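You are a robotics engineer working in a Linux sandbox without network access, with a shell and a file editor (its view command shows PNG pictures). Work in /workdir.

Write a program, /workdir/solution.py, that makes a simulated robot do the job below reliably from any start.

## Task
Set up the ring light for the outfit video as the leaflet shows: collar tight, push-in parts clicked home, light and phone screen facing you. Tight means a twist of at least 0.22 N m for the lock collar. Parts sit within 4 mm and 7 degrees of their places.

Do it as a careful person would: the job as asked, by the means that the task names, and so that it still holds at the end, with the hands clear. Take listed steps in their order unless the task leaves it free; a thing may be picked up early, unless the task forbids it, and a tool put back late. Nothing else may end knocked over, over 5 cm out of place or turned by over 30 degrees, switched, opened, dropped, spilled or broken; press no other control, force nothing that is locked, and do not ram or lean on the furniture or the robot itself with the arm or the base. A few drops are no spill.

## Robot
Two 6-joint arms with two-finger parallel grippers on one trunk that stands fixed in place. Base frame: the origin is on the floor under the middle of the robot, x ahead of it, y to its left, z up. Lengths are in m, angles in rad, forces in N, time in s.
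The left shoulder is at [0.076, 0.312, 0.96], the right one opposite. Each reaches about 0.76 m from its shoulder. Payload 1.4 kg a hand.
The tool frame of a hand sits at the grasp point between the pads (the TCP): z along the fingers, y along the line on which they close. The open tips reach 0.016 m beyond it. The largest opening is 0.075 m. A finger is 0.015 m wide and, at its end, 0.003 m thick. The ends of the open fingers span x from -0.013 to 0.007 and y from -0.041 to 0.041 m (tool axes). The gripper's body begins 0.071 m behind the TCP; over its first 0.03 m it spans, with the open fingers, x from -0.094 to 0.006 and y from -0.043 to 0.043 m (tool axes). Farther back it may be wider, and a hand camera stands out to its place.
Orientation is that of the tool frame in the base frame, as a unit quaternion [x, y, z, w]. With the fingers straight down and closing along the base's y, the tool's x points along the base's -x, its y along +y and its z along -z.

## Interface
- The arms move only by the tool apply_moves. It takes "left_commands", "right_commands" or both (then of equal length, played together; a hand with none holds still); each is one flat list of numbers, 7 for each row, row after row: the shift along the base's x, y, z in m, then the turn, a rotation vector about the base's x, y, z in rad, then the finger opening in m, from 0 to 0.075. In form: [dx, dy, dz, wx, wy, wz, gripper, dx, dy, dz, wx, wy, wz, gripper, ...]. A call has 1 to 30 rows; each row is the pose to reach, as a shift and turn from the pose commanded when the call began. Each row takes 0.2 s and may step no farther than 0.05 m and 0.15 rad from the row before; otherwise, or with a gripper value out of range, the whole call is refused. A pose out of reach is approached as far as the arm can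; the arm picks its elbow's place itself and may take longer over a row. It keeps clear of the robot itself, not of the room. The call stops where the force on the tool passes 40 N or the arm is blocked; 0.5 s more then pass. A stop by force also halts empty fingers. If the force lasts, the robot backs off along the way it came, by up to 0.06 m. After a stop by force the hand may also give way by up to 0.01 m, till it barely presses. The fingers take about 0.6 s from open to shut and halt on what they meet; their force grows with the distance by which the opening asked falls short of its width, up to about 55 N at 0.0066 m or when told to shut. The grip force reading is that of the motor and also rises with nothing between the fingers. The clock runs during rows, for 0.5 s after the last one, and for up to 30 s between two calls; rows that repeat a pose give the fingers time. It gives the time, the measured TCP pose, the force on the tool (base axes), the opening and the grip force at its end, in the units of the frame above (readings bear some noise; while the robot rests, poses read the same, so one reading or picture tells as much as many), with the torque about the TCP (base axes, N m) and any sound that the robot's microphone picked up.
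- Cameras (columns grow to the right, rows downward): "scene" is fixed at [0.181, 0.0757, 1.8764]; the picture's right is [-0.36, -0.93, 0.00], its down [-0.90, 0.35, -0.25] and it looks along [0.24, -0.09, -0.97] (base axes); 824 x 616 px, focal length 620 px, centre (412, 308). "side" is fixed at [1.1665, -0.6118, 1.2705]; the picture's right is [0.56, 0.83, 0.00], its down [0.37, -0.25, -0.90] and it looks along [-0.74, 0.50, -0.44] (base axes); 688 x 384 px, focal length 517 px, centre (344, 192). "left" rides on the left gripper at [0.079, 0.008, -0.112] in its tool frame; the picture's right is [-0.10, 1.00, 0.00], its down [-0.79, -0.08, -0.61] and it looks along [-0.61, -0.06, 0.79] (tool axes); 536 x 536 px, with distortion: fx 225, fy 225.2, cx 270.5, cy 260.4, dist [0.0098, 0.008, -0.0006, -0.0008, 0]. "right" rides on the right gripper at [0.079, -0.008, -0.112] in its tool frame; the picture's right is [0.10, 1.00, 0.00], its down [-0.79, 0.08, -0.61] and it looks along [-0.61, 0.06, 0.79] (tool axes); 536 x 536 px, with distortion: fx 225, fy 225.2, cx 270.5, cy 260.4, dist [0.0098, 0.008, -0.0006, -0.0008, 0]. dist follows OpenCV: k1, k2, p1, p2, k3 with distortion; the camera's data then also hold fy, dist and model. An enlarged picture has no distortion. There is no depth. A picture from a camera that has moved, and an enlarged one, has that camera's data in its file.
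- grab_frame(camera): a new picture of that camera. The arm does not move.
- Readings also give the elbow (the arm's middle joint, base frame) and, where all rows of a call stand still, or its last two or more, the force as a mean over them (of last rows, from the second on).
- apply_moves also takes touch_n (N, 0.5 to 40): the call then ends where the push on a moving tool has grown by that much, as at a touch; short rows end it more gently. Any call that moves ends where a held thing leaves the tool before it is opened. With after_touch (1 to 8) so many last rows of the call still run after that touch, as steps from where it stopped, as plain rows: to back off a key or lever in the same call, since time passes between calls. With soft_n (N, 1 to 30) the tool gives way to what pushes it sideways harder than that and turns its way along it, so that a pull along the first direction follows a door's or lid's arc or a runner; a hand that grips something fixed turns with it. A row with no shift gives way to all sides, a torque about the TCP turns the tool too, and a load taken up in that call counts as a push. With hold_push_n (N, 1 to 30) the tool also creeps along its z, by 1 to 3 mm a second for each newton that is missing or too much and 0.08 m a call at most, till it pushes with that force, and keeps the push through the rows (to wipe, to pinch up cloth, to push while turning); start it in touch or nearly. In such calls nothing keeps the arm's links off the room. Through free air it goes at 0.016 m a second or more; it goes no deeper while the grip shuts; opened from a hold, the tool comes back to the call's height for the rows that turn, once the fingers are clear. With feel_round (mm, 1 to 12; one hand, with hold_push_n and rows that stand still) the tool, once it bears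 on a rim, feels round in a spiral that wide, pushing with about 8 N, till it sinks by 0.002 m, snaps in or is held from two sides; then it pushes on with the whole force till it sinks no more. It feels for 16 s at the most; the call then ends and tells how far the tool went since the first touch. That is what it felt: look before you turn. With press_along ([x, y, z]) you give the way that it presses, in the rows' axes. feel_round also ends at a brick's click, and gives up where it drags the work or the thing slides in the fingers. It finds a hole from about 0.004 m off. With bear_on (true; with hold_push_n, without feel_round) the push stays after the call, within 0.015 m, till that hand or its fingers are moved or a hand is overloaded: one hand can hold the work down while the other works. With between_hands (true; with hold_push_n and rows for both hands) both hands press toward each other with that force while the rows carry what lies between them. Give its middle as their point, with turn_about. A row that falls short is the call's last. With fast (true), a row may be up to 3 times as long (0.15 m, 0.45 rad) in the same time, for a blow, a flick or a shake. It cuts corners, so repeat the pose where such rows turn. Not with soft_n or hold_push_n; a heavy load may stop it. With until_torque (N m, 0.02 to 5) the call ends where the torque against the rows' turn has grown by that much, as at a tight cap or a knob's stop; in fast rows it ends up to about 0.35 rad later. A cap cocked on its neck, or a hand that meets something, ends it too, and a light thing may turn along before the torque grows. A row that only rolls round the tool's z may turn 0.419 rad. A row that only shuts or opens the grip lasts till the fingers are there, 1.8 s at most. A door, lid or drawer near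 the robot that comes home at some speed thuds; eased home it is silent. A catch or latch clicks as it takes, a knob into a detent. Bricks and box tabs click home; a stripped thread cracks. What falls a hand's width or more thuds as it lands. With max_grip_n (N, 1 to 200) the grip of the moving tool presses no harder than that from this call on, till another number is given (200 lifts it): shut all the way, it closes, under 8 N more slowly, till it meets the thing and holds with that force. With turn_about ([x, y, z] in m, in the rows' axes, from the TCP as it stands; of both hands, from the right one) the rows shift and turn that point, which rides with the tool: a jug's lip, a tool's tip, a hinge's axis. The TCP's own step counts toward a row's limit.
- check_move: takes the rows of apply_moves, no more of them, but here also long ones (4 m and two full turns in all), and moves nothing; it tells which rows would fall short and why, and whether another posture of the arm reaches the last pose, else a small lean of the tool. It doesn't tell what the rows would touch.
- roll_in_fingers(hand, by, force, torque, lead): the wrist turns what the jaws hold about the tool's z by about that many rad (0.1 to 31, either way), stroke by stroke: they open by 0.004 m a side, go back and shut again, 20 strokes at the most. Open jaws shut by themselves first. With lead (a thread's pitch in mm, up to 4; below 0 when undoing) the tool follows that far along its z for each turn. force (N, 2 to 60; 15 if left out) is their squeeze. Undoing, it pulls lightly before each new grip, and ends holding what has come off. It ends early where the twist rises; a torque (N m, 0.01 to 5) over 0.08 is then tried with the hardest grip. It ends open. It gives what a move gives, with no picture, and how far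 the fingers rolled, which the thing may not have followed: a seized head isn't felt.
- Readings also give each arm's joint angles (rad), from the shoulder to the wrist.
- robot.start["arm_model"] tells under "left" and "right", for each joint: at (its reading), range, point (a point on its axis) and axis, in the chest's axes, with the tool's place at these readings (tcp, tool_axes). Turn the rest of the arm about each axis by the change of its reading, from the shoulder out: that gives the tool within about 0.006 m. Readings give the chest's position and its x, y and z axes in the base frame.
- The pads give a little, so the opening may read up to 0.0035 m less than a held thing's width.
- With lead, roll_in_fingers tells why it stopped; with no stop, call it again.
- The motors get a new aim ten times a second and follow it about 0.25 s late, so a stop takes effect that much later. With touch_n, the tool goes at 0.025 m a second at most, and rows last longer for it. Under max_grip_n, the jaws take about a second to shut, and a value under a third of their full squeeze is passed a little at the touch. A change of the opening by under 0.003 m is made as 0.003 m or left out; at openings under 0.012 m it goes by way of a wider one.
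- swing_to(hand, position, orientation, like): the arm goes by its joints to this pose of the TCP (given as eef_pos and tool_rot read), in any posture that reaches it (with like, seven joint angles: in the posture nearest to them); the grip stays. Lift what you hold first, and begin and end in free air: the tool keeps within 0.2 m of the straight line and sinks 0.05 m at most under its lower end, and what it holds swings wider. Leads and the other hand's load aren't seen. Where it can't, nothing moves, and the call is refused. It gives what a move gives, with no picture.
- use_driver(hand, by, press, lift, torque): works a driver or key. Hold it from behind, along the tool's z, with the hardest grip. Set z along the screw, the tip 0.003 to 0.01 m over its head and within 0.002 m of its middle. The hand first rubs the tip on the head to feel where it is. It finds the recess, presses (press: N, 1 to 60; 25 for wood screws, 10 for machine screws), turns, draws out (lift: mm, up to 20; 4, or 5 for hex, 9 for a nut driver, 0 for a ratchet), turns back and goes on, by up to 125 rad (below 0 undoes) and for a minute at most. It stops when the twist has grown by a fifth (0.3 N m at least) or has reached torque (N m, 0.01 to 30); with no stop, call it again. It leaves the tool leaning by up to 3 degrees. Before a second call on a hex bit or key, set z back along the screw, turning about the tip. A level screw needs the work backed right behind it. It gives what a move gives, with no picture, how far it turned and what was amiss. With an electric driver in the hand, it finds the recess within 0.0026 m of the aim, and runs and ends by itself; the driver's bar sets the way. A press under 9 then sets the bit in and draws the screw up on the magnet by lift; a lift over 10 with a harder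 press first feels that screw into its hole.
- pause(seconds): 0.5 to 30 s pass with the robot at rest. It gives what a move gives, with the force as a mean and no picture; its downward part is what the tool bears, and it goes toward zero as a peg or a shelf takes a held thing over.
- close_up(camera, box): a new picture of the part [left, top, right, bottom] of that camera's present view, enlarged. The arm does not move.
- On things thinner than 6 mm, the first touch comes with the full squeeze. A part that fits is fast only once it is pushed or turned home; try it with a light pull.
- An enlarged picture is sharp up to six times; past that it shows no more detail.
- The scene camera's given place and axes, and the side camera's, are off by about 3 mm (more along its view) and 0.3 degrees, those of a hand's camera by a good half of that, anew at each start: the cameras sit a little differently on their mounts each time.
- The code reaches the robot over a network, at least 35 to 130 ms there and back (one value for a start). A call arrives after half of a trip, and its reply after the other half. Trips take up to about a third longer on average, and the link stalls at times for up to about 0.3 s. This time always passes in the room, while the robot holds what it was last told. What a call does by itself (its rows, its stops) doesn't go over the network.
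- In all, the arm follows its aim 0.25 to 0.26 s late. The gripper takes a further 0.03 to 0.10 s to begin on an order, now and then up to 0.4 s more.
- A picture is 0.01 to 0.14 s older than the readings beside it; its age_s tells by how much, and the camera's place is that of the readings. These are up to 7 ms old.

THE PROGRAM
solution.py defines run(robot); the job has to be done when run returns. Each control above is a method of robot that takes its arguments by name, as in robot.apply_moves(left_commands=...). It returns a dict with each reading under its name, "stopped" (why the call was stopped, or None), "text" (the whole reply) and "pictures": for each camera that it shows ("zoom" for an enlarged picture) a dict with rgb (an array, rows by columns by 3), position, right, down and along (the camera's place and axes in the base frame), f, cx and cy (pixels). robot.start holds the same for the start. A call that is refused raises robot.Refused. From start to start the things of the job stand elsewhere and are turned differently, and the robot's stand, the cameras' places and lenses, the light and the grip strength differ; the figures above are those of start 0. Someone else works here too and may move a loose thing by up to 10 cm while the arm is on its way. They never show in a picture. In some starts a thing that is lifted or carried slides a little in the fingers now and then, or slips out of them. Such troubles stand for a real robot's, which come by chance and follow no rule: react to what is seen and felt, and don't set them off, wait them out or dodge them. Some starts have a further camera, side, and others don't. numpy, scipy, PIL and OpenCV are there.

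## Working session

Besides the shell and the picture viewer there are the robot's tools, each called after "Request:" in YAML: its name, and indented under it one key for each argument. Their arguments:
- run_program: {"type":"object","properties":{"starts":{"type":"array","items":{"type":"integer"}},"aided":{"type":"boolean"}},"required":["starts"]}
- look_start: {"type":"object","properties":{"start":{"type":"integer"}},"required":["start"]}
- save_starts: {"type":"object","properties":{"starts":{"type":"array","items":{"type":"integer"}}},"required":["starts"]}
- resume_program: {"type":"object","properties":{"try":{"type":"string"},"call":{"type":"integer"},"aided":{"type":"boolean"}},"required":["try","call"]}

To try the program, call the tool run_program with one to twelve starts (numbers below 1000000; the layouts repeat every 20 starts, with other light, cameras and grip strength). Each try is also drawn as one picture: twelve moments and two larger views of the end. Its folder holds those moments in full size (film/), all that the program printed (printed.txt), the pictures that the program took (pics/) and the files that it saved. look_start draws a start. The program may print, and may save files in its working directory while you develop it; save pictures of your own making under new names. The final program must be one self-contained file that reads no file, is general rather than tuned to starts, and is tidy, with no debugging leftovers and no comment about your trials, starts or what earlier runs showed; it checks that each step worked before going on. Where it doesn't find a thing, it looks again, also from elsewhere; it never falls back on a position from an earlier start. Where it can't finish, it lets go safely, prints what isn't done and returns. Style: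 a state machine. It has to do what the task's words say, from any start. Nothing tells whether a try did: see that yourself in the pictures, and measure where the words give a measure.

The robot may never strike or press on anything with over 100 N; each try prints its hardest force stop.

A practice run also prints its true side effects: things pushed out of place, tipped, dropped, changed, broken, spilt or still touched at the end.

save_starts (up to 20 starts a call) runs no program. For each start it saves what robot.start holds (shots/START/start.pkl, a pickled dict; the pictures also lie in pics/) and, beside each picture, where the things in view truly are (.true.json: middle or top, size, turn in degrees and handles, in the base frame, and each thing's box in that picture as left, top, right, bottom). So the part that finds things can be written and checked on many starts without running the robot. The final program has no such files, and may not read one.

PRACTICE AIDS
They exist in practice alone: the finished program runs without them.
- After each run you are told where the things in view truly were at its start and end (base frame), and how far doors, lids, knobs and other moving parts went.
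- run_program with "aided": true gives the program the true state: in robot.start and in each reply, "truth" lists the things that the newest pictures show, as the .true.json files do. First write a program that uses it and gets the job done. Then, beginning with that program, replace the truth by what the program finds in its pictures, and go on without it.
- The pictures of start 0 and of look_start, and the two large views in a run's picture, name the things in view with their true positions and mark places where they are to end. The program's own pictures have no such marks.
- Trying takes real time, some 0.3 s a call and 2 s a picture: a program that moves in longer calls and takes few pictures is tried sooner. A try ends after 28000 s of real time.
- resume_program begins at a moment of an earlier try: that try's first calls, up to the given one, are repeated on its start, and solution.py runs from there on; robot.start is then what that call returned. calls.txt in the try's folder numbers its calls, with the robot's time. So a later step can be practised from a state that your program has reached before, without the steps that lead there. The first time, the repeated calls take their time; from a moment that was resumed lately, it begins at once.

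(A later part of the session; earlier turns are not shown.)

```bash
cd /workdir; cat src/c_world.py src/d_arm.py
```

```text
# ---------------------------------------------------------------------------------------------------------------------
# What is known: one Kalman filter over the arms' errors, the cameras' mounts and the things' poses

class Filter:
    def __init__(self):
        self.cov = np.zeros((0, 0))
        self.members = []

    def join(self, member, spread):
        start = len(self.cov)
        self.cov = np.pad(self.cov, (0, len(spread)))
        self.members.append(member)
        member.slot = slice(start, len(self.cov))
        self.renew(member.slot, spread)

    def renew(self, slot, spread, keep=0.):
        self.cov[slot] *= keep
        self.cov[:, slot] *= keep
        self.cov[slot, slot] += np.diag(np.square(spread)) * (1 - keep ** 2)

    def rows(self, node, other, about):
        """How the state moves node against other, as a twist about a point."""
        rows = np.zeros((6, len(self.cov)))
        for frame, sign in ((node, 1), (other, -1)):
            while frame:
                rows[:, frame.slot] += sign * frame.twists()
                frame = frame.parent
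        return adjoint(shift(-about)) @ rows

    def spread(self, node, other, about):
        rows = self.rows(node, other, about)
        return rows @ self.cov @ rows.T

    def learn(self, node, other, T, about, weight, pull=0.):
        """Take in that node was measured at T, given other's present pose, with this information on its twist."""
        before = other.pose() if other else np.eye(4)
        total = np.zeros(len(self.cov))
        for _ in range(3):
            moved = (other.pose() if other else np.eye(4)) @ inv(before)
            centre, back = apply(moved, about), np.kron(np.eye(2), moved[:3, :3].T)
            rows = back @ self.rows(node, other, centre)
            miss = back @ untwist(moved @ T @ inv(node.pose()), centre) + rows @ total
            gain = self.cov @ rows.T @ np.linalg.inv(np.eye(6) + weight @ rows @ self.cov @ rows.T)
            step = gain @ (pull + weight @ miss) - total
            total += step
            for member in self.members:
                member.correct(step[member.slot])
        self.cov -= gain @ weight @ rows @ self.cov
        self.cov = (self.cov + self.cov.T) / 2


class Frame:
    """A pose that is carried by a parent (None: the room) and estimated."""

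    def __init__(self, state, parent, local, spread):
        self.state, self.parent, self.local = state, parent, local
        state.join(self, spread)

    def pose(self):
        return self.parent.pose() @ self.local if self.parent else self.local

    def twists(self):
        return adjoint(self.pose())

    def correct(self, step):
        self.local = self.local @ twist(step)

    def hang_on(self, parent):
        """Let another frame carry it from now on."""
        T = self.pose()
        change = np.eye(len(self.state.cov))
        change[self.slot] = adjoint(inv(T)) @ self.state.rows(self, parent, ORIGIN)
        self.state.cov = change @ self.state.cov @ change.T
        self.parent, self.local = parent, inv(parent.pose()) @ T if parent else T


class Thing(Frame):
    def __init__(self, state, name, kind):
        super().__init__(state, None, np.eye(4), np.zeros(6))
        self.name, self.kind, self.shape = name, kind, kind.shape
        self.known = False

    def middle(self):
        return apply(self.pose(), self.shape.middle)

    def carrier(self):
        """The arm that holds it or what it sits on, if any."""
        frame = self.parent
        while isinstance(frame, Thing):
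            frame = frame.parent
        return frame

    def loosen(self, mm, degrees, axes=None, about=None):
        """Allow that it has moved by about so much, along and about these axes (the room's if none are given)."""
        frame = np.eye(4) if axes is None else axes.copy()
        frame[:3, 3] = self.middle() if about is None else about
        A = adjoint(inv(self.pose()) @ frame) * np.r_[np.ones(3) * mm * MM, np.ones(3) * np.radians(degrees)]
        self.state.cov[self.slot, self.slot] += A @ A.T

    def spin_toward(self, direction):
        """Choose a round thing's frame so that its x axis leans this way."""
        if self.kind.round:
            x, y = direction @ self.pose()[:3, :2]
            spin = turn(2, np.arctan2(y, x))
            self.local = self.local @ spin
            self.state.cov[self.slot] = adjoint(spin.T) @ self.state.cov[self.slot]
            self.state.cov[:, self.slot] = self.state.cov[:, self.slot] @ adjoint(spin)

    def allow(self, move, about):
        """Allow that it has made about this move, a twist about a point."""
        local = adjoint(inv(self.pose()) @ shift(about)) @ move
        self.state.cov[self.slot, self.slot] += np.outer(local, local)

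    def put(self, T, mm, degrees, parent=None):
        """Forget where it was and take it to be at T."""
        self.parent, self.local, self.known = parent, inv(parent.pose()) @ T if parent else T, True
        self.state.renew(self.slot, np.zeros(6))
        self.loosen(mm, degrees)

    def tie(self, other, T, mm, degrees, axes=None, about=None):
        """Take in that it lies at T, as far as these spreads go (inf: no word on that direction)."""
        A = np.kron(np.eye(2), np.eye(3) if axes is None else axes[:3, :3])
        A = A / np.r_[np.ones(3) * mm * MM, np.ones(3) * np.radians(degrees)]
        self.state.learn(self, other, T, self.middle() if about is None else about, A @ A.T)


# ---------------------------------------------------------------------------------------------------------------------
# Pictures: fitting a model's edges

class View:
    """A picture with its camera's pose."""

    def __init__(self, picture, camera):
        self.rgb, self.camera, self.T = picture['rgb'], camera, camera.pose()
        self.f, self.centre = float(picture['f']), np.array([picture['cx'], picture['cy']], float)
        self.size = np.array(self.rgb.shape[1::-1])
        self.soft = cv2.GaussianBlur(self.rgb.astype('f4'), (0, 0), .9) + 25
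        self.fields = {}

    def project(self, points):
        local = apply(inv(self.T), points)
        depth = np.maximum(local[..., 2], 1e-3)
        return local[..., :2] / depth[..., None] * self.f + self.centre, depth

    def rays(self, pixels):
        flat = (np.asarray(pixels, float) - self.centre) / self.f
        return np.insert(flat, 2, 1, -1) @ self.T[:3, :3].T

    def sample(self, pixels):
        pixels = (pixels - .5).astype('f4')
        return cv2.remap(self.soft, pixels[..., 0], pixels[..., 1], cv2.INTER_LINEAR, borderMode=cv2.BORDER_REPLICATE)

    def directions(self, shrink):
        """Edge directions as doubled angles, in a picture shrunk by this factor."""
        if shrink not in self.fields:
            small = cv2.resize(np.log(self.soft), None, fx=1 / shrink, fy=1 / shrink, interpolation=cv2.INTER_AREA)
            gx, gy = cv2.Sobel(small, -1, 1, 0) / 8, cv2.Sobel(small, -1, 0, 1) / 8
            xx, yy, xy = (gx * gx).mean(2), (gy * gy).mean(2), (gx * gy).mean(2)
            strength = np.sqrt(xx + yy) + 1e-6
            self.fields[shrink] = np.dstack([xx - yy, 2 * xy]) / (strength * (strength + .025))[..., None]
        return self.fields[shrink]


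class Outline:
    """Points on the edges of a shape that a view shows."""

    def __init__(self, view, shape, T, screens=(), most=400):
        self.view = view
        eye = apply(inv(T), view.T[:3, 3])
        left, right = (shape.normals @ eye > shape.offsets)[shape.sides.T]
        pixels, depth = view.project(apply(T, shape.vertices))
        a, b = shape.edges.T
        shown = ((left != right) | (left & shape.sharp)) & (depth[a] > .02) & (depth[b] > .02)
        shown &= (np.maximum(pixels[a], pixels[b]) > 0).all(1) & (np.minimum(pixels[a], pixels[b]) < view.size).all(1)
        a, b, left = a[shown], b[shown], left[shown]
        lengths = np.minimum(norm(pixels[b] - pixels[a]), 900)
        ends = np.cumsum(lengths)
        self.step = max(3., lengths.sum() / (most * 1.7))
        marks = np.arange(self.step / 2, lengths.sum(), self.step)
        k = np.searchsorted(ends, marks).clip(None, len(ends) - 1)
        share = ((ends[k] - marks) / lengths[k])[:, None]
        points = shape.vertices[a[k]] * share + shape.vertices[b[k]] * (1 - share)
        placed = apply(T, points)
        at, depth = view.project(placed)
        keep = np.flatnonzero(((at > 4) & (at < view.size - 4)).all(1))
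        keep = keep[shape.cast(eye, points[keep])[0] > 1 - .4 * MM / norm(points[keep] - eye)]
        self.unscreened = len(keep)
        for screen, place in screens:
            if len(keep):
                keep = keep[~screen.hides(place, view.T[:3, 3], placed[keep])]
        k = k[keep]
        along = unit(pixels[b[k]] - pixels[a[k]]) * np.where(left[k], 1, -1)[:, None]
        self.points, self.pixels, self.normals = points[keep], at[keep], np.c_[-along[:, 1], along[:, 0]]
        self.count = len(keep)
        self.scale = view.f * MM / depth[keep].mean() if len(keep) else 1.

    def offsets(self, T, about):
        """How far the points lie along their normals with the shape at T, and how a twist changes that."""
        view, placed = self.view, apply(T, self.points)
        local = apply(inv(view.T), placed)
        depth = local[:, 2:].clip(1e-3)
        flat = local[:, :2] / depth
        slope = (np.c_[self.normals, -(self.normals * flat).sum(1)] * view.f / depth) @ view.T[:3, :3].T
        return ((flat * view.f + view.centre - self.pixels) * self.normals).sum(1), np.c_[slope, cross(placed - about, slope)]

    def search(self, reach):
        """Find the picture's four best edges of the right direction along each normal."""
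        steps = np.arange(-reach - 2, reach + 3.)
        line = self.pixels[:, None] + self.normals[:, None] * steps[:, None]
        lanes = [self.view.sample(line + self.normals[:, None, ::-1] * [side, -side]) for side in (-2, 0, 2)]
        mean = sum(lanes) / 3
        across = np.sqrt(((mean[:, 2:] - mean[:, :-2]) ** 2).mean(2)) / 2
        along = np.sqrt(((lanes[2] - lanes[0]) ** 2).mean(2))[:, 2:-2] / 4
        before, here, after = across[:, :-2], across[:, 1:-1], across[:, 2:]
        halo = cv2.dilate(across, np.ones((1, 9), 'u1'))[:, 1:-1]
        power = (here - 1.5 * along - .15 * halo - .3).clip(0) * (here > before) * (here >= after) / mean[:, 2:-2].mean(2)
        places = steps[2:-2] + (.5 * (after - before) / np.maximum(2 * here - before - after, 1e-6)).clip(-1, 1)
        best = np.argsort(-power, 1)[:, :4]
        self.places, self.powers = np.take_along_axis(places, best, 1), np.take_along_axis(power / (power + .02), best, 1)

    def match(self, offsets, blur):
        """The way to the edge that each point belongs to, and how sure that is."""
        ways = self.places - offsets[:, None]
        weights = self.powers * np.exp(-.5 * (ways / blur) ** 2)
        total = weights.sum(1)
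        return (weights * ways).sum(1) / (total + 1e-9), total / (total + .2)

    def slide(self, reach):
        """The shift in the picture that lays the points best on its edges, and how well."""
        shrink = int(np.clip(round(reach / 16), 1, max(1, np.ptp(self.pixels, axis=0).max() // 25)))
        n = int(np.ceil(reach / shrink))
        field = np.pad(self.view.directions(shrink), ((n + 1, n + 1), (n + 1, n + 1), (0, 0)))
        stride = max(1, self.count * n * n // 100000)
        (u, v), (x, y) = (self.pixels[::stride] / shrink + 1).astype(int).T, self.normals[::stride].T
        windows = np.lib.stride_tricks.sliding_window_view(field, (2 * n + 1, 2 * n + 1), (0, 1))[v, u]
        score = np.einsum('ncij,nc->ij', windows, np.c_[x * x - y * y, 2 * x * y].astype('f4')) / len(x)
        moves = np.arange(-n, n + 1)
        score *= 1 - .15 * (moves[:, None] ** 2 + moves ** 2) / n ** 2
        i, j = np.unravel_index(score.argmax(), score.shape)
        return np.array([moves[j], moves[i]]) * shrink, score[i, j]


@dataclass
class Fit:
    T: np.ndarray
    about: np.ndarray
    outline: Outline
    sure: np.ndarray
    weight: np.ndarray
    pull: np.ndarray
    surprise: float

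    @property
    def quality(self):
        return self.sure.mean()

    @property
    def merit(self):
        return self.quality - .004 * self.surprise


FEW_POINTS = 25


def refine(view, shape, start, expected, cov, screens, blur):
    """Draw the shape from start onto the picture's edges, held by what was expected of it."""
    T, about = start, apply(expected, shape.middle)
    prior = np.linalg.inv(cov + 1e-12 * np.eye(6))
    while True:
        outline = Outline(view, shape, T, screens)
        if outline.count < FEW_POINTS:
            return None
        finest = max(1., .25 * outline.scale)
        last = blur <= finest
        blur = max(blur, finest)
        outline.search(int(2.5 * blur) + 2)
        trust = min(outline.step / 40, 30 / outline.count)
        for stage in np.repeat(np.maximum(blur * np.array([1, .75, .5]), finest), 2):
            offsets, slopes = outline.offsets(T, about)
            ways, sure = outline.match(offsets, stage)
            weighted = slopes.T * sure * trust / stage ** 2
            away = untwist(T @ inv(expected), about)
            step = np.linalg.solve(weighted @ slopes + prior, weighted @ ways - prior @ away)
            T = twist(step, about) @ T
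        if last:
            return Fit(T, about, outline, sure, weighted @ slopes, weighted @ (ways - slopes @ step), away @ prior @ away)
        blur /= 2.2


def spread_matrix(mm, degrees):
    return np.diag(np.square(np.r_[np.ones(3) * mm * MM, np.ones(3) * np.radians(degrees)]))


def fit_shape(view, shape, T, cov, screens=()):
    """The best fit of a shape that is expected at T, with this covariance of its twist about its middle."""
    about = apply(T, shape.middle)
    outline = Outline(view, shape, T, screens)
    if outline.count < FEW_POINTS:
        return None
    slopes = outline.offsets(T, about)[1]
    moments = slopes.T @ slopes / outline.count
    doubt = np.sqrt(2 * np.trace(moments @ cov))
    moves = np.linalg.lstsq(outline.normals, slopes, rcond=1e-3)[0]
    gain = cov @ moves.T @ np.linalg.inv(moves @ cov @ moves.T + np.eye(2))
    values, vectors = np.linalg.eigh(cov - gain @ moves @ cov)
    root = vectors * np.sqrt(values.clip(0))
    values, vectors = np.linalg.eigh(root.T @ moments @ root)
    choices = [np.outer(shares, root @ vectors[:, k]) for k, shares in ((-1, (0, -.9, .9, -1.8, 1.8)), (-2, (0, -1.3, 1.3)))
               if values[k] > 2 ** 2]
    starts = []
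    for ways in itertools.product(*choices):
        guess = twist(sum(ways, np.zeros(6)), about) @ T
        trial = Outline(view, shape, guess, screens, 200)
        if trial.count >= FEW_POINTS:
            move, score = trial.slide(min(2.5 * doubt + 2, 220))
            starts.append((score, twist(gain @ move, about) @ guess))
    blur = np.clip(np.sqrt(values.clip(0).sum()), 2, 8)
    fits = [refine(view, shape, guess, T, cov, screens, blur) for _, guess in sorted(starts, key=lambda s: -s[0])[:3]]
    fits.append(refine(view, shape, T, T, cov, screens, np.clip(doubt, 2, 10)))
    return max(filter(None, fits), key=lambda fit: fit.merit, default=None)
# ---------------------------------------------------------------------------------------------------------------------
# One arm: its readings, its true pose, and rows that allow for its soft, sticky joints

GRAVITY = 9.81
LINK_MASSES = ((1, (0, 0, .13), 1.2), (2, (-.05, 0, .12), 1.), (3, (.03, 0, .06), .45), (4, (0, 0, .02), .35),
               (5, (0, 0, .03), .6))
WOBBLE = np.array([2.5, 3., 3., 3., 3., 3.]) * MM
USUAL_ERRORS = np.r_[np.zeros(12), -2, 0, 0, 0, -1, -.7, 1.5, .7, 5] * MM
ERROR_SPREAD = np.r_[WOBBLE, [.008] * 3, [.05] * 3, [.001] * 6, .0015, .0015, .005]
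BACKLASH = .004
NO_WRENCH = np.zeros(6)
JOINT_CHOICES = np.array(list(itertools.product((0, 1), repeat=6)))


def camera_pose(picture):
    left, _, right = np.linalg.svd(np.c_[picture['right'], picture['down'], picture['along']])
    T = shift(np.array(picture['position'], float))
    T[:3, :3] = left @ right
    return T


def wrench(force, at, torque=ORIGIN):
    """A force at a point, and a torque, as one wrench about the origin."""
    return np.r_[force, cross(np.asarray(at), np.asarray(force)) + torque]


class Arm:
    def __init__(self, world, side):
        start = world.robot.start
        self.world, self.side, self.sign = world, side, 1 if side == 'left' else -1
        self.shoulder = np.array(start['chest position']) + [.06, .3 * self.sign, 0]
        self.parent = Frame(world.state, None, shift(self.shoulder), [.01] * 3 + [.008] * 3)
        self.errors = USUAL_ERRORS.copy()
        self.play, self.drag, self.band = np.zeros(6), np.zeros(6), DEAD_BAND.copy()
        self.held, self.weight, self.in_step = None, 0., False
        self.q = None
        self.read(start)
        self.aim, self.opening = self.q.copy(), OPEN
        world.state.join(self, ERROR_SPREAD)
        picture = start['pictures'][side]
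        self.mount = inv(self.tool(self.q)) @ camera_pose(picture)
        self.camera = Frame(world.state, self, self.mount, [.0017] * 3 + [.003] * 3)
        self.camera.name, self.camera.picture = side, picture
        self.home = np.array([.75 * self.sign, -.25, 1.5, 1.4, 0, 0])

    def tool(self, q):
        return link_poses(shift(self.shoulder), q)[-1]

    def read(self, reply):
        a = reply[self.side + '_joint angles']
        self.note_angles(np.array([a[0], a[1], a[3], a[4], a[5] - PI / 2, a[6]]) * [-self.sign, 1, 1, 1, -self.sign, -self.sign])
        self.width = reply[self.side + '_width']
        self.force, self.torque = np.array(reply[self.side + '_ft_force']), np.array(reply[self.side + '_ft_torque'])

    def read_camera(self, picture):
        """A picture's pose tells the joint angles at its own time, and more finely."""
        miss = untwist(camera_pose(picture) @ inv(self.tool(self.q) @ self.mount))
        twists = joint_twists(shift(self.shoulder), self.q)
        self.note_angles(self.q + np.linalg.solve(twists.T @ twists + 1e-4 * np.eye(6), twists.T @ miss))

    def note_angles(self, q):
        if self.q is not None:
            self.play = np.clip(self.play + (q - self.q) / BACKLASH, -1, 1)
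        self.q, self.known = q, {}
        self.effects = self.error_effects(q, self.play)

    def error_effects(self, q, play):
        """How wobble, offsets, backlash and sag take the joints from their readings."""
        links = link_poses(np.eye(4), q)
        reaches = [(k, mass, apply(links[k], np.array(centre))) for k, centre, mass in LINK_MASSES]
        loads = [GRAVITY * sum(mass * cross(links[j][:3, 1], at - links[j][:3, 3]) @ -UP for k, mass, at in reaches if k >= j)
                 for j in (1, 2, 3)]
        return np.c_[np.eye(6), np.eye(6), np.diag(play), np.eye(6)[:, 1:4] * loads]

    def angles(self):
        return self.q + self.effects @ self.errors

    def links(self):
        if 'links' not in self.known:
            self.known['links'] = self.true_links(self.q)
        return self.known['links']

    def pose(self):
        return self.links()[-1]

    def twists(self):
        if 'twists' not in self.known:
            self.known['twists'] = joint_twists(self.parent.local, self.angles()) @ self.effects
        return self.known['twists']

    def correct(self, step):
        self.errors, self.known = self.errors + step, {}

    def solve(self, T):
        """The readings at which the tool truly has these poses."""
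        return joint_angles(self.parent.local, T) - self.effects @ self.errors

    def true_links(self, q):
        return link_poses(self.parent.local, q + self.effects @ self.errors)

    def body(self, links, opening):
        """Its convex pieces with their poses."""
        return [(hand_hulls(opening), links[-1])] + [(hulls, links[k]) for k, hulls in LIMBS.items()]

    def give(self, q, push):
        """How far the joints' springs yield under the load and a wrench that the tool exerts."""
        true = q + self.effects @ self.errors
        if self.held:
            centre = apply(self.true_links(q)[-1] @ self.held.local, self.held.kind.shape.middle * [1, 1, .5])
            push = push + wrench(self.weight * UP, centre)
        return push @ joint_twists(self.parent.local, true) * COMPLIANCE

    def send(self, aims, openings, **options):
        """Command joint aims, row after row. Returns why the robot stopped, if it did."""
        todo = list(zip(aims, openings))
        while todo:
            origin = self.tool(self.aim)
            rows, sent, last = [], [self.aim], np.zeros(6)
            while todo and len(rows) < 30 and norm(last[3:]) < 2.7:
                row = difference(self.tool(todo[0][0]), origin)
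                if norm(row[:3] - last[:3]) > .049 or norm(row[3:] - last[3:]) > .147:
                    todo.insert(0, ((todo[0][0] + sent[-1]) / 2, todo[0][1]))
                    continue
                aim, self.opening = todo.pop(0)
                rows.append([*row, self.opening])
                sent.append(aim)
                last = row
            stopped = self.world.move(**{self.side + '_commands': np.ravel(rows).tolist()}, **options)
            self.aim = self.q.copy() if stopped else sent[-1]
            if stopped:
                self.drag = np.zeros(6)
                return stopped
        return None

    def follow(self, path, opening=None, pushes=None, free=True, **options):
        """Take the joint readings through a path. Where it is not free, the hand touches something at its end."""
        start, dragged = self.q, self.drag
        aims, anchor, play = [], start.copy(), self.play
        for before, q, push in zip([start, *path], path, [NO_WRENCH] * len(path) if pushes is None else pushes):
            moving = abs(q - anchor) > .0008
            self.drag = np.where(moving, np.sign(q - anchor), self.drag)
            anchor = np.where(moving, q, anchor)
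            play = np.clip(play + (q - before) / BACKLASH, -1, 1)
            aims.append(q + self.band * self.drag + self.give(q, push))
        stopped = self.send(aims, [self.opening if opening is None else opening] * len(aims), **options)
        self.play = np.where(abs(path - start).max(0) > 4 * BACKLASH, play, self.play)
        self.note_angles(self.q)
        keep = np.exp(-abs(self.q - start).max() / .2)
        self.errors[:6] *= keep
        self.world.state.renew(slice(self.slot.start, self.slot.start + 6), WOBBLE, keep)
        if free and not stopped:
            if self.in_step and keep > .8 and self.q[2] > .85:
                overshoot = ((self.q - path[-1]) * self.drag * (self.drag * dragged < 0)).clip(-.006, .006)
                self.band = np.clip(self.band - .12 * overshoot, .5 * DEAD_BAND, 1.7 * DEAD_BAND)
            self.aim = self.q + self.band * self.drag + self.give(self.q, NO_WRENCH)
        self.in_step = free and not stopped
        return stopped

    def paced(self, path, pace):
        """Rows along a path of joint angles, easing in and out; pace is the longest step of the tool."""
        tools = self.tool(path)
        steps = np.maximum(norm(np.diff(tools[:, :3, 3], axis=0)), norm(np.diff(tools[:, :3, :3], axis=0)).max(1) / 3)
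        marks = np.r_[0, np.cumsum(steps + 1e-9)]
        count = int(np.ceil(marks[-1] / pace)) + 2
        speeds = np.minimum(np.arange(1, count + 1), np.arange(count, 0, -1) - .3).clip(None, 2.)
        return np.stack([np.interp(np.cumsum(speeds) / speeds.sum() * marks[-1], marks, q) for q in path.T], 1)

    def straight(self, T, start=None, count=9):
        """Joint readings along the straight way of the tool to T."""
        start = self.pose() if start is None else start
        way = difference(T, start)
        path = self.solve(np.array([twist(way * share, start[:3, 3]) @ start for share in np.linspace(0, 1, count)]))
        if (path[:, 2] < .25).any() or (np.minimum(path - LOWEST, HIGHEST - path) < -.03).any():
            raise Setback(f'the {self.side} arm cannot reach there')
        return path.clip(LOWEST, HIGHEST)

    def line(self, T, pace=.012, **options):
        return self.follow(self.paced(self.straight(T), pace), **options)

    def settle(self, T, across=.0012, upward=.0012, angle=.02, point=None, tries=3):
        """Bring the tool close to T, judged at a point that it carries, with only those joints that are worth the jolt."""
        tolerances = np.array([across, across, upward, angle, angle, angle])
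        for _ in range(tries):
            at = self.pose()[:3, 3] if point is None else apply(self.pose(), point)
            miss = untwist(T @ inv(self.pose()), at) / tolerances
            effects = adjoint(shift(-at)) @ joint_twists(self.parent.local, self.angles()) / tolerances[:, None]
            chosen = effects * JOINT_CHOICES[:, None]
            steps = np.linalg.pinv(chosen) @ miss
            left = norm(miss - steps @ effects.T) ** 2 + ((chosen * STICK_SLIP) ** 2).sum((1, 2))
            best = left.argmin()
            log('  settle', miss * tolerances * 1e3, JOINT_CHOICES[best], steps[best] * 1e3)
            if miss @ miss < max(1.3, left[best] + .4):
                break
            self.drag = np.where(abs(steps[best]) > .0008, self.drag, self.drag.clip(-.5, .5))
            self.follow(self.q + np.outer([.5, 1], steps[best]))

    def work_fingers(self, opening, **options):
        """Open or shut with the joints' springs slack."""
        self.drag = np.zeros(6)
        return self.send([self.q + self.give(self.q, NO_WRENCH)] * 3, [self.opening, opening, opening], **options)
```

```bash
cd /workdir; cat src/e_scene.py src/f_plan.py src/g_find.py
```

```text
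# ---------------------------------------------------------------------------------------------------------------------
# The work place: looking at it, and keeping clear of it

SHARPEST_ZOOM = 6
FINEST_SCALE = 4.
GOOD_FIT = .42
SURE_FIT = .68
STARTLING = 30.


class World:
    def __init__(self, robot):
        self.robot, self.state = robot, Filter()
        self.left, self.right = self.arms = Arm(self, 'left'), Arm(self, 'right')
        picture = robot.start['pictures']['scene']
        self.scene = Frame(self.state, None, camera_pose(picture), [.003, .003, .005] + [.005] * 3)
        self.scene.name, self.scene.picture = 'scene', picture
        self.things = []
        self.board = self.add('board', BOARD)
        self.fixtures = [STAND.cloud + robot.start['chest position']]
        self.random = np.random.default_rng(0)
        self.heard = ''

    def add(self, name, kind):
        self.things.append(Thing(self.state, name, kind))
        return self.things[-1]

    def other(self, arm):
        return self.right if arm is self.left else self.left

    def move(self, **order):
        return self.note(self.robot.apply_moves(**order))

    def note(self, reply):
        for arm in self.arms:
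            arm.read(reply)
        self.heard += str(reply.get('heard') or '')
        return reply['stopped']

    def picture(self, camera, points, margin=.01):
        """An enlarged picture that takes in these points, or None if they lie outside the camera's view."""
        whole = camera.picture
        size = np.array(whole['rgb'].shape[1::-1])
        local = apply(inv(camera.pose()), points)
        depth = local[:, 2].clip(.03)
        pixels = local[:, :2] / depth[:, None] * whole['f'] + [whole['cx'], whole['cy']]
        rim = margin * whole['f'] / depth.mean()
        low, high = (pixels.min(0) - rim).clip(0, size), (pixels.max(0) + rim).clip(0, size)
        if (high - low).min() < 2 * rim:
            return None
        zoom = max(1, min(SHARPEST_ZOOM, FINEST_SCALE / MM * depth.mean() / whole['f'], *(size / (high - low))))
        corner = ((low + high - size / zoom) / 2).clip(0, size - size / zoom)
        area = np.r_[corner, corner + size / zoom].round().astype(int).tolist()
        picture = self.robot.close_up(camera=camera.name, box=area)['pictures']['zoom']
        if camera.parent:
            camera.parent.read_camera(picture)
        return View(picture, camera)

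    def screens(self, camera, thing):
        """What may hide the thing from the camera."""
        eye = camera.pose()[:3, 3]
        way = thing.middle() - eye
        found = [(hand_hulls(arm.width, False), arm.pose()) for arm in self.arms if arm.camera is camera]
        found += [piece for arm in self.arms if arm.camera is not camera for piece in arm.body(arm.links(), arm.width)]
        for other in self.things:
            if other.known and other is not thing:
                toward = other.middle() - eye
                spans = np.arcsin(np.minimum([other.shape.radius / norm(toward), thing.shape.radius / norm(way)], 1))
                if unit(toward) @ unit(way) > np.cos(spans.sum()) or spans.max() > 1.5:
                    found.append((other.shape, other.pose()))
        return found

    def shown(self, view, thing):
        """How many edge points of the thing the view should show."""
        view.T = view.camera.pose()
        return Outline(view, thing.shape, thing.pose(), self.screens(view.camera, thing)).count

    def fit(self, view, thing):
        """The thing's fit in the view, sought farther afield if it is not well found where it should be."""
        view.T = view.camera.pose()
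        cov, screens = self.state.spread(thing, view.camera, thing.middle()), self.screens(view.camera, thing)
        angle = min(1., .03 / thing.shape.radius)
        near = fit_shape(view, thing.shape, thing.pose(), 2 * cov + spread_matrix(.7, angle), screens)
        if not near or near.merit > SURE_FIT:
            return near
        far = fit_shape(view, thing.shape, thing.pose(), 3 * cov + spread_matrix(4, 5 * angle), screens)
        return far if far and far.merit > near.merit + .08 else near

    def sight(self, view, thing):
        """Fit the thing in the view and learn from it. Returns the fit, or None if it is not there."""
        fit = self.fit(view, thing)
        if not fit or fit.merit < GOOD_FIT:
            return None
        move = untwist(fit.T @ inv(thing.pose()), fit.about)
        cov = self.state.spread(thing, view.camera, fit.about)
        if move @ np.linalg.solve(np.eye(6) + fit.weight @ cov, fit.weight @ move) > STARTLING:
            thing.allow(move, fit.about)
        self.state.learn(thing, view.camera, fit.T, fit.about, fit.weight, fit.pull)
        return fit

    def corners(self, thing):
        return apply(thing.pose(), thing.shape.hulls.corners)

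    def doubt(self, thing, other, at=None):
        """The largest standard deviation of a point's place against another frame."""
        cov = self.state.spread(thing, other, thing.middle() if at is None else at)
        return np.sqrt(np.linalg.eigvalsh(cov[:3, :3])[-1])

    def look(self, camera, *things, focus=None):
        """One picture of the things (or of the focus points); returns those that were seen."""
        points = np.concatenate([self.corners(thing) for thing in things]) if focus is None else focus
        view = self.picture(camera, points, .006 + 2 * max(self.doubt(thing, camera) for thing in things))
        return [thing for thing in things if view and self.sight(view, thing)]

    def floor(self, points, margin=.003):
        """Height of the board or table under the points."""
        T = self.board.pose()
        local = apply(inv(T), points)
        on_board = (abs(local[..., :2]) < BOARD.shape.high[:2] + margin).all(-1)
        return points[..., 2] - local[..., 2] - BOARD_HEIGHT * ~on_board

    def obstacles(self, arm=None, without=()):
        """Points on all that the arm has to keep clear of."""
        clouds = [apply(thing.pose(), thing.shape.cloud) for thing in self.things
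                  if thing.known and thing not in without and not (arm and thing.carrier() is arm)]
        if arm:
            other = self.other(arm)
            clouds += [apply(T, hulls.cloud) for hulls, T in other.body(other.links(), OPEN)]
        return np.concatenate(clouds + self.fixtures).astype('f4')

    def floor_gap(self, pieces):
        corners = np.concatenate([apply(T, hulls.corners) for hulls, T in pieces])
        return (corners[:, 2] - self.floor(corners)).min()

    def gap(self, pieces, cloud, enough=.02):
        """Clearance of convex pieces from the cloud and from the floor."""
        return min(self.floor_gap(pieces), *(hulls.gap(T, cloud, enough) for hulls, T in pieces))

    def arm_gap(self, arm, q, cloud, opening=None, enough=.02):
        links = arm.true_links(q)
        pieces = arm.body(links, max(arm.opening, arm.width) if opening is None else opening)
        pieces += [(thing.shape.hulls, links[-1] @ inv(arm.pose()) @ thing.pose())
                   for thing in self.things if thing.carrier() is arm]
        return self.gap(pieces, cloud, enough)

    def route(self, arm, goal, opening):
        """A way through joint space that keeps clear of everything."""
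        if goal[2] < .3 or (np.minimum(goal - LOWEST, HIGHEST - goal) < 0).any():
            raise Setback(f'the {arm.side} arm cannot reach there')
        cloud, start = self.obstacles(arm), arm.q
        ends = [self.arm_gap(arm, q, cloud, opening) for q in (start, goal)]

        def span(a, b):
            return abs(a - b) @ [.5, .5, .4, .25, .17, .12]

        def dense(vias):
            stops = [start, *vias, goal]
            legs = [np.linspace(a, b, int(span(a, b) / .03) + 2)[1:] for a, b in zip(stops, stops[1:])]
            return np.concatenate([[start], *legs])

        def clear(path):
            tips = arm.tool(path)[:, :3, 3]
            needed = np.minimum(ends[0] + .2 * norm(tips - tips[0]), ends[1] + .2 * norm(tips - tips[-1])).clip(None, .022)
            return all(self.arm_gap(arm, path[k], cloud, opening) > needed[k] - .004 for k in self.random.permutation(len(path)))

        def escapes(q):
            lifts = arm.solve(raised(arm.true_links(q)[-1], np.array([.05, .1, .16])))
            tucked = [q + share * (arm.home - q) * [0, 1, 1, 1, 0, 0] for share in (.3, .6, 1)]
            leaned = [q + [0, -angle, angle / 2, 0, 0, 0] for angle in (.3, .6)]
            return [[via] for via in [*lifts, *tucked, *leaned] if np.isfinite(strain(via))] + [[]]

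        ways = [a + b for a in escapes(start) for b in escapes(goal)]
        ways.sort(key=lambda vias: len(dense(vias)))
        strays = (start + goal + arm.home) / 3 + self.random.normal(size=(150, 6)) * .45
        ways += [[*self.pick(escapes(start)), via, *self.pick(escapes(goal))] for via in strays[np.isfinite(strain(strays))]]
        for vias in ways:
            path = dense(vias)
            if clear(path):
                return path
        raise Setback(f'the {arm.side} arm finds no clear way')

    def pick(self, choices):
        return choices[self.random.integers(len(choices))]

    def travel(self, arm, goal, opening=None, pace=.036):
        """Move an arm to joint readings through free air."""
        widest = max(arm.opening, arm.width, opening or 0)
        stopped = arm.follow(arm.paced(self.route(arm, goal, widest), pace), opening)
        if stopped:
            raise Setback(f'the {arm.side} arm was stopped: {stopped}')

    def park(self, arm):
        if abs(arm.q - arm.home).max() > .1:
            self.travel(arm, arm.home)

    def vantage(self, arm, point, distance, liking=None):
        """Joint readings from which the arm's camera has a clear view of the point."""
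        bearing, dip, lean, far = (grid.ravel() for grid in np.meshgrid(
            np.radians(np.arange(-180, 180, 15)), np.radians([20, 32, 45, 58, 70]), [.1, .35], distance * np.array([1, 1.3, 1.7])))
        ways = np.c_[np.cos(bearing) * np.cos(dip), np.sin(bearing) * np.cos(dip), -np.sin(dip)]
        tools = shift(point - ways * far[:, None]) @ turn(2, bearing) @ turn(1, PI / 2 + dip + lean) @ shift(-arm.mount[:3, 3])
        q = arm.solve(tools)
        costs = .3 * strain(q) + 2 * (far / distance - 1) + .1 * abs(q - arm.q).sum(1) + (liking(ways, q) if liking else 0)
        cloud, other = self.obstacles(arm), self.other(arm)
        screens = [(thing.shape, thing.pose()) for thing in self.things if thing.known] + other.body(other.links(), other.width)
        for k in np.argsort(costs)[:np.isfinite(costs).sum()]:
            eye, near = point - ways[k] * far[k], [point - ways[k] * .035]
            if self.arm_gap(arm, q[k], cloud, enough=.04) > .035 and not any(s.hides(T, eye, np.array(near))[0] for s, T in screens):
                return q[k]
        return None
# ---------------------------------------------------------------------------------------------------------------------
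# Choosing grips

STAND_OFF = .055
LIFT = .035
RELAY_COST = 6.
GRAZE = -.003


def backed(tool, distance):
    return tool @ shift(-distance * UP)


def jaw_room(width):
    return min(width + .018, OPEN)


def resting(world, shape, T):
    """The poses T, raised or lowered onto the floor."""
    corners = apply(T, shape.vertices)
    return raised(T, world.floor(corners.mean(-2), 0) - corners[..., 2].min(-1))


def free_places(world, thing, ups, yaws, count, keep_out=np.zeros((0, 3))):
    """For each way of lying, a few roomy poses on the board within easy reach, with their costs."""
    board, half, cell = world.board.pose(), BOARD.shape.high[:2], .004
    points = apply(inv(board), np.r_[world.obstacles(without=[thing]), keep_out])
    points = points[(points[:, 2] > .003) & (points[:, 2] < .15) & (abs(points[:, :2]) < half + .04).all(1), :2]

    def cells(xy):
        return tuple(np.moveaxis(((xy + half + .04) / cell).astype(int), -1, 0))

    free = np.ones(np.add(cells(half + .04), 1), 'u1')
    free[cells(points)] = 0
    room = cv2.distanceTransform(free, cv2.DIST_L2, 5) * cell
    spots = np.stack(np.meshgrid(np.arange(-.43, .43, .01), np.arange(-.15, .151, .01), 0), -1).reshape(-1, 3)
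    placed = apply(board, spots)
    reach = np.min([norm(placed[:, :2] - arm.shoulder[:2]) for arm in world.arms], 0)
    remoteness = 15 * (abs(reach - .4) - .03).clip(0) + norm(placed - thing.middle())
    poses, costs = [], []
    for up, yaw in itertools.product(ups, yaws):
        T = turn(2, yaw) @ upright(up) @ shift(-thing.shape.middle)
        outline = np.unique((apply(T, thing.shape.cloud)[:, :2] / .008).round(), axis=0) * .008
        inside = np.flatnonzero(((spots[:, :2] + outline.min(0) > .012 - half) & (spots[:, :2] + outline.max(0) < half - .012)).all(1))
        gaps = room[cells(spots[inside, None, :2] + outline)].min(1)
        prices = np.where(gaps > .011, remoteness[inside] + .05 / gaps.clip(.001, .05) - 1, np.inf)
        for _ in range(count):
            if np.isfinite(prices).any():
                spot = spots[inside[prices.argmin()]]
                poses.append(resting(world, thing.shape, board @ shift(spot) @ T))
                costs.append(prices.min())
                prices[norm(spots[inside] - spot) < .07] = np.inf
    return np.reshape(poses, (-1, 4, 4)), np.array(costs)


@dataclass
class Leg:
    """One pick and place: the arm, its tool's pose in the thing's frame, and where the thing goes."""
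    arm: Arm
    grip: np.ndarray
    width: float
    goal: int
    stopover: np.ndarray = None


class Planner:
    """Finds the cheapest chain of grips that takes a thing to one of the goal poses; clearances are checked lazily."""

    def __init__(self, world, thing, goals, rise, goal_costs=0., tilt_cost=1.5):
        self.world, self.thing, self.arms, self.tilt_cost = world, thing, world.arms, tilt_cost
        self.grips, self.widths, self.grip_costs = thing.kind.grips
        self.clouds = {arm: world.obstacles(without=[thing]) for arm in self.arms}
        self.goals = len(goals)
        nearer = min(self.arms, key=lambda arm: norm(arm.shoulder - thing.middle()))
        thing.spin_toward(UP if abs(thing.pose()[2, 2]) < .97 else thing.middle() - nearer.shoulder)
        self.poses, self.rises = [thing.pose(), *goals], [LIFT] + [rise] * len(goals)
        self.costs = np.array([self.reach(T, height) for T, height in zip(self.poses, self.rises)])
        self.costs[1:] += np.reshape(goal_costs, (-1, 1))
        self.checked = set()

    def reach(self, T, rise):
        """Cost of each arm's grips on the thing at T, by reach and height over the floor."""
        tools = T @ self.grips
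        costs = np.full((len(self.arms), len(tools)), np.inf, 'f4')
        useful = np.flatnonzero(tools[:, 2, 2] < .2)
        lowest = (tools[useful, 2, :3] @ hand_hulls(self.widths.min()).corners.T).min(1) + tools[useful, 2, 3]
        useful = useful[lowest > self.world.floor(T[:3, 3]) + GRAZE - BOARD_HEIGHT * (T is self.poses[0])]
        for row, arm in zip(costs, self.arms):
            cost = strain(arm.solve(tools[useful]))
            k = useful[np.isfinite(cost)]
            nearby = np.maximum(strain(arm.solve(backed(tools[k], STAND_OFF))), strain(arm.solve(raised(tools[k], rise))))
            row[k] = cost[np.isfinite(cost)] + .3 * nearby + self.grip_costs[k] / 2 + self.tilt_cost * (1 + tools[k, 2, 2])
        return costs.ravel()

    def check(self, place, choice):
        """Add the cost of poor clearance to a grip at a place."""
        if (place, choice) in self.checked:
            return
        self.checked.add((place, choice))
        arm, k = self.arms[choice // len(self.grips)], choice % len(self.grips)
        tool, rise = self.poses[place] @ self.grips[k], self.rises[place]
        gap = self.world.floor_gap([(hand_hulls(self.widths[k]), tool)])
        for T in (tool, backed(tool, STAND_OFF / 2), backed(tool, STAND_OFF), raised(tool, rise / 2), raised(tool, rise)):
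            if gap < GRAZE:
                break
            pieces = arm.body(arm.true_links(arm.solve(T)), jaw_room(self.widths[k]))
            gap = min(gap, self.world.floor_gap(pieces) + .005, *(hulls.gap(at, self.clouds[arm], .012) for hulls, at in pieces))
        self.costs[place, choice] += np.interp(gap, (GRAZE, .001, .002, .004, .007, .012), (30, 9, 4, 1.5, .5, 0), left=np.inf)

    def add_stopovers(self, poses, costs):
        self.poses += list(poses)
        self.rises += [LIFT] * len(poses)
        self.costs = np.concatenate([self.costs] + [[self.reach(T, LIFT) + cost / 2] for T, cost in zip(poses, costs)])

    def cheapest(self, relays):
        """The cheapest chain by present costs, as (from, grip, to) legs."""
        goals, stops = self.costs[1:1 + self.goals], self.costs[1 + self.goals:]
        onward, offers = [goals.min(0)], [None]
        for _ in range(relays):
            offers.append((stops + onward[-1]).min(1, keepdims=True) + RELAY_COST)
            onward.append(np.minimum(onward[0], (stops + offers[-1]).min(0)))
        chain, place = [], 0
        for depth in range(relays, -1, -1):
            choice = (self.costs[place] + onward[depth]).argmin()
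            if not np.isfinite(self.costs[place, choice] + onward[depth][choice]):
                return []
            if onward[depth][choice] == onward[0][choice]:
                return chain + [(place, choice, 1 + goals[:, choice].argmin())]
            chain.append((place, choice, 1 + self.goals + (stops[:, choice] + offers[depth][:, 0]).argmin()))
            place = chain[-1][2]

    def price(self, chain):
        return sum(self.costs[a, k] + self.costs[b, k] + RELAY_COST for a, k, b in chain) - RELAY_COST if chain else np.inf

    def search(self, relays, rounds):
        best = []
        for n in range(rounds):
            chain = self.cheapest(relays)
            if self.price(best) <= self.price(chain) + .1 + .004 * n:
                break
            for a, choice, b in chain:
                self.check(a, choice)
                self.check(b, choice)
            best = min(best, chain, key=self.price)
        return best

    def plan(self, stopovers=None):
        """The first leg of the best chain; stopovers gives the poses where the thing may be set down on its way."""
        chain = self.search(0, 1500)
        if stopovers and self.price(chain) > RELAY_COST + 6:
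            poses, costs = stopovers()
            if len(poses):
                for choice in np.flatnonzero(np.isfinite(self.costs[0])):
                    self.check(0, choice)
                self.add_stopovers(poses, costs)
                chain = min(chain, self.search(2, 400), key=self.price)
        self.chain = chain
        if not chain:
            raise Setback(f'no grip reaches the {self.thing.name}')
        _, choice, place = chain[0]
        arm, k = self.arms[choice // len(self.grips)], choice % len(self.grips)
        return Leg(arm, self.grips[k], self.widths[k], place - 1, self.poses[place] if len(chain) > 1 else None)
# ---------------------------------------------------------------------------------------------------------------------
# Finding things

def lying_turns(kind, ups):
    """The ways in which a part can lie on the floor, as rotations."""
    turns = []
    for up in ups:
        standing = abs(up[2]) == 1
        if kind.turns == 2 and min(up[:2]) < 0:
            continue
        count = 1 if kind.round and standing else 24 // (kind.turns if standing else 1)
        turns += [turn(2, k * PI / 12) @ upright(up) for k in range(count)]
    return np.array(turns)


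def recognise(world, view, kind, spot, reach, ups=None, screens=()):
    """Fits of a part lying within reach of a spot, in any of its resting poses."""
    shape, starts = kind.shape, []
    for T in resting(world, shape, shift(spot) @ lying_turns(kind, ups or kind.rests) @ shift(-shape.middle)):
        middle = apply(T, shape.middle)
        way = spot - view.T[:3, 3]
        T = shift(way * (middle[2] - spot[2]) / way[2] * [1, 1, 0]) @ T
        outline = Outline(view, shape, T, screens, 120)
        if outline.count >= FEW_POINTS:
            move, score = outline.slide(reach / MM * outline.scale)
            a, b = view.rays(view.project(apply(T, shape.middle))[0] + [[0, 0], move])
            starts.append((score, shift((b / b[2] - a / a[2]) * (middle[2] - view.T[2, 3])) @ T))
    cov = spread_matrix([4, 4, 5], [8, 8, 8])
    blur = np.clip(.08 * shape.radius * view.f / norm(spot - view.T[:3, 3]), 3, 12)
    fits = [refine(view, shape, T, T, cov, screens, blur) for _, T in sorted(starts, key=lambda s: -s[0])[:8]]
    return sorted(filter(None, fits), key=lambda fit: -fit.merit)
```

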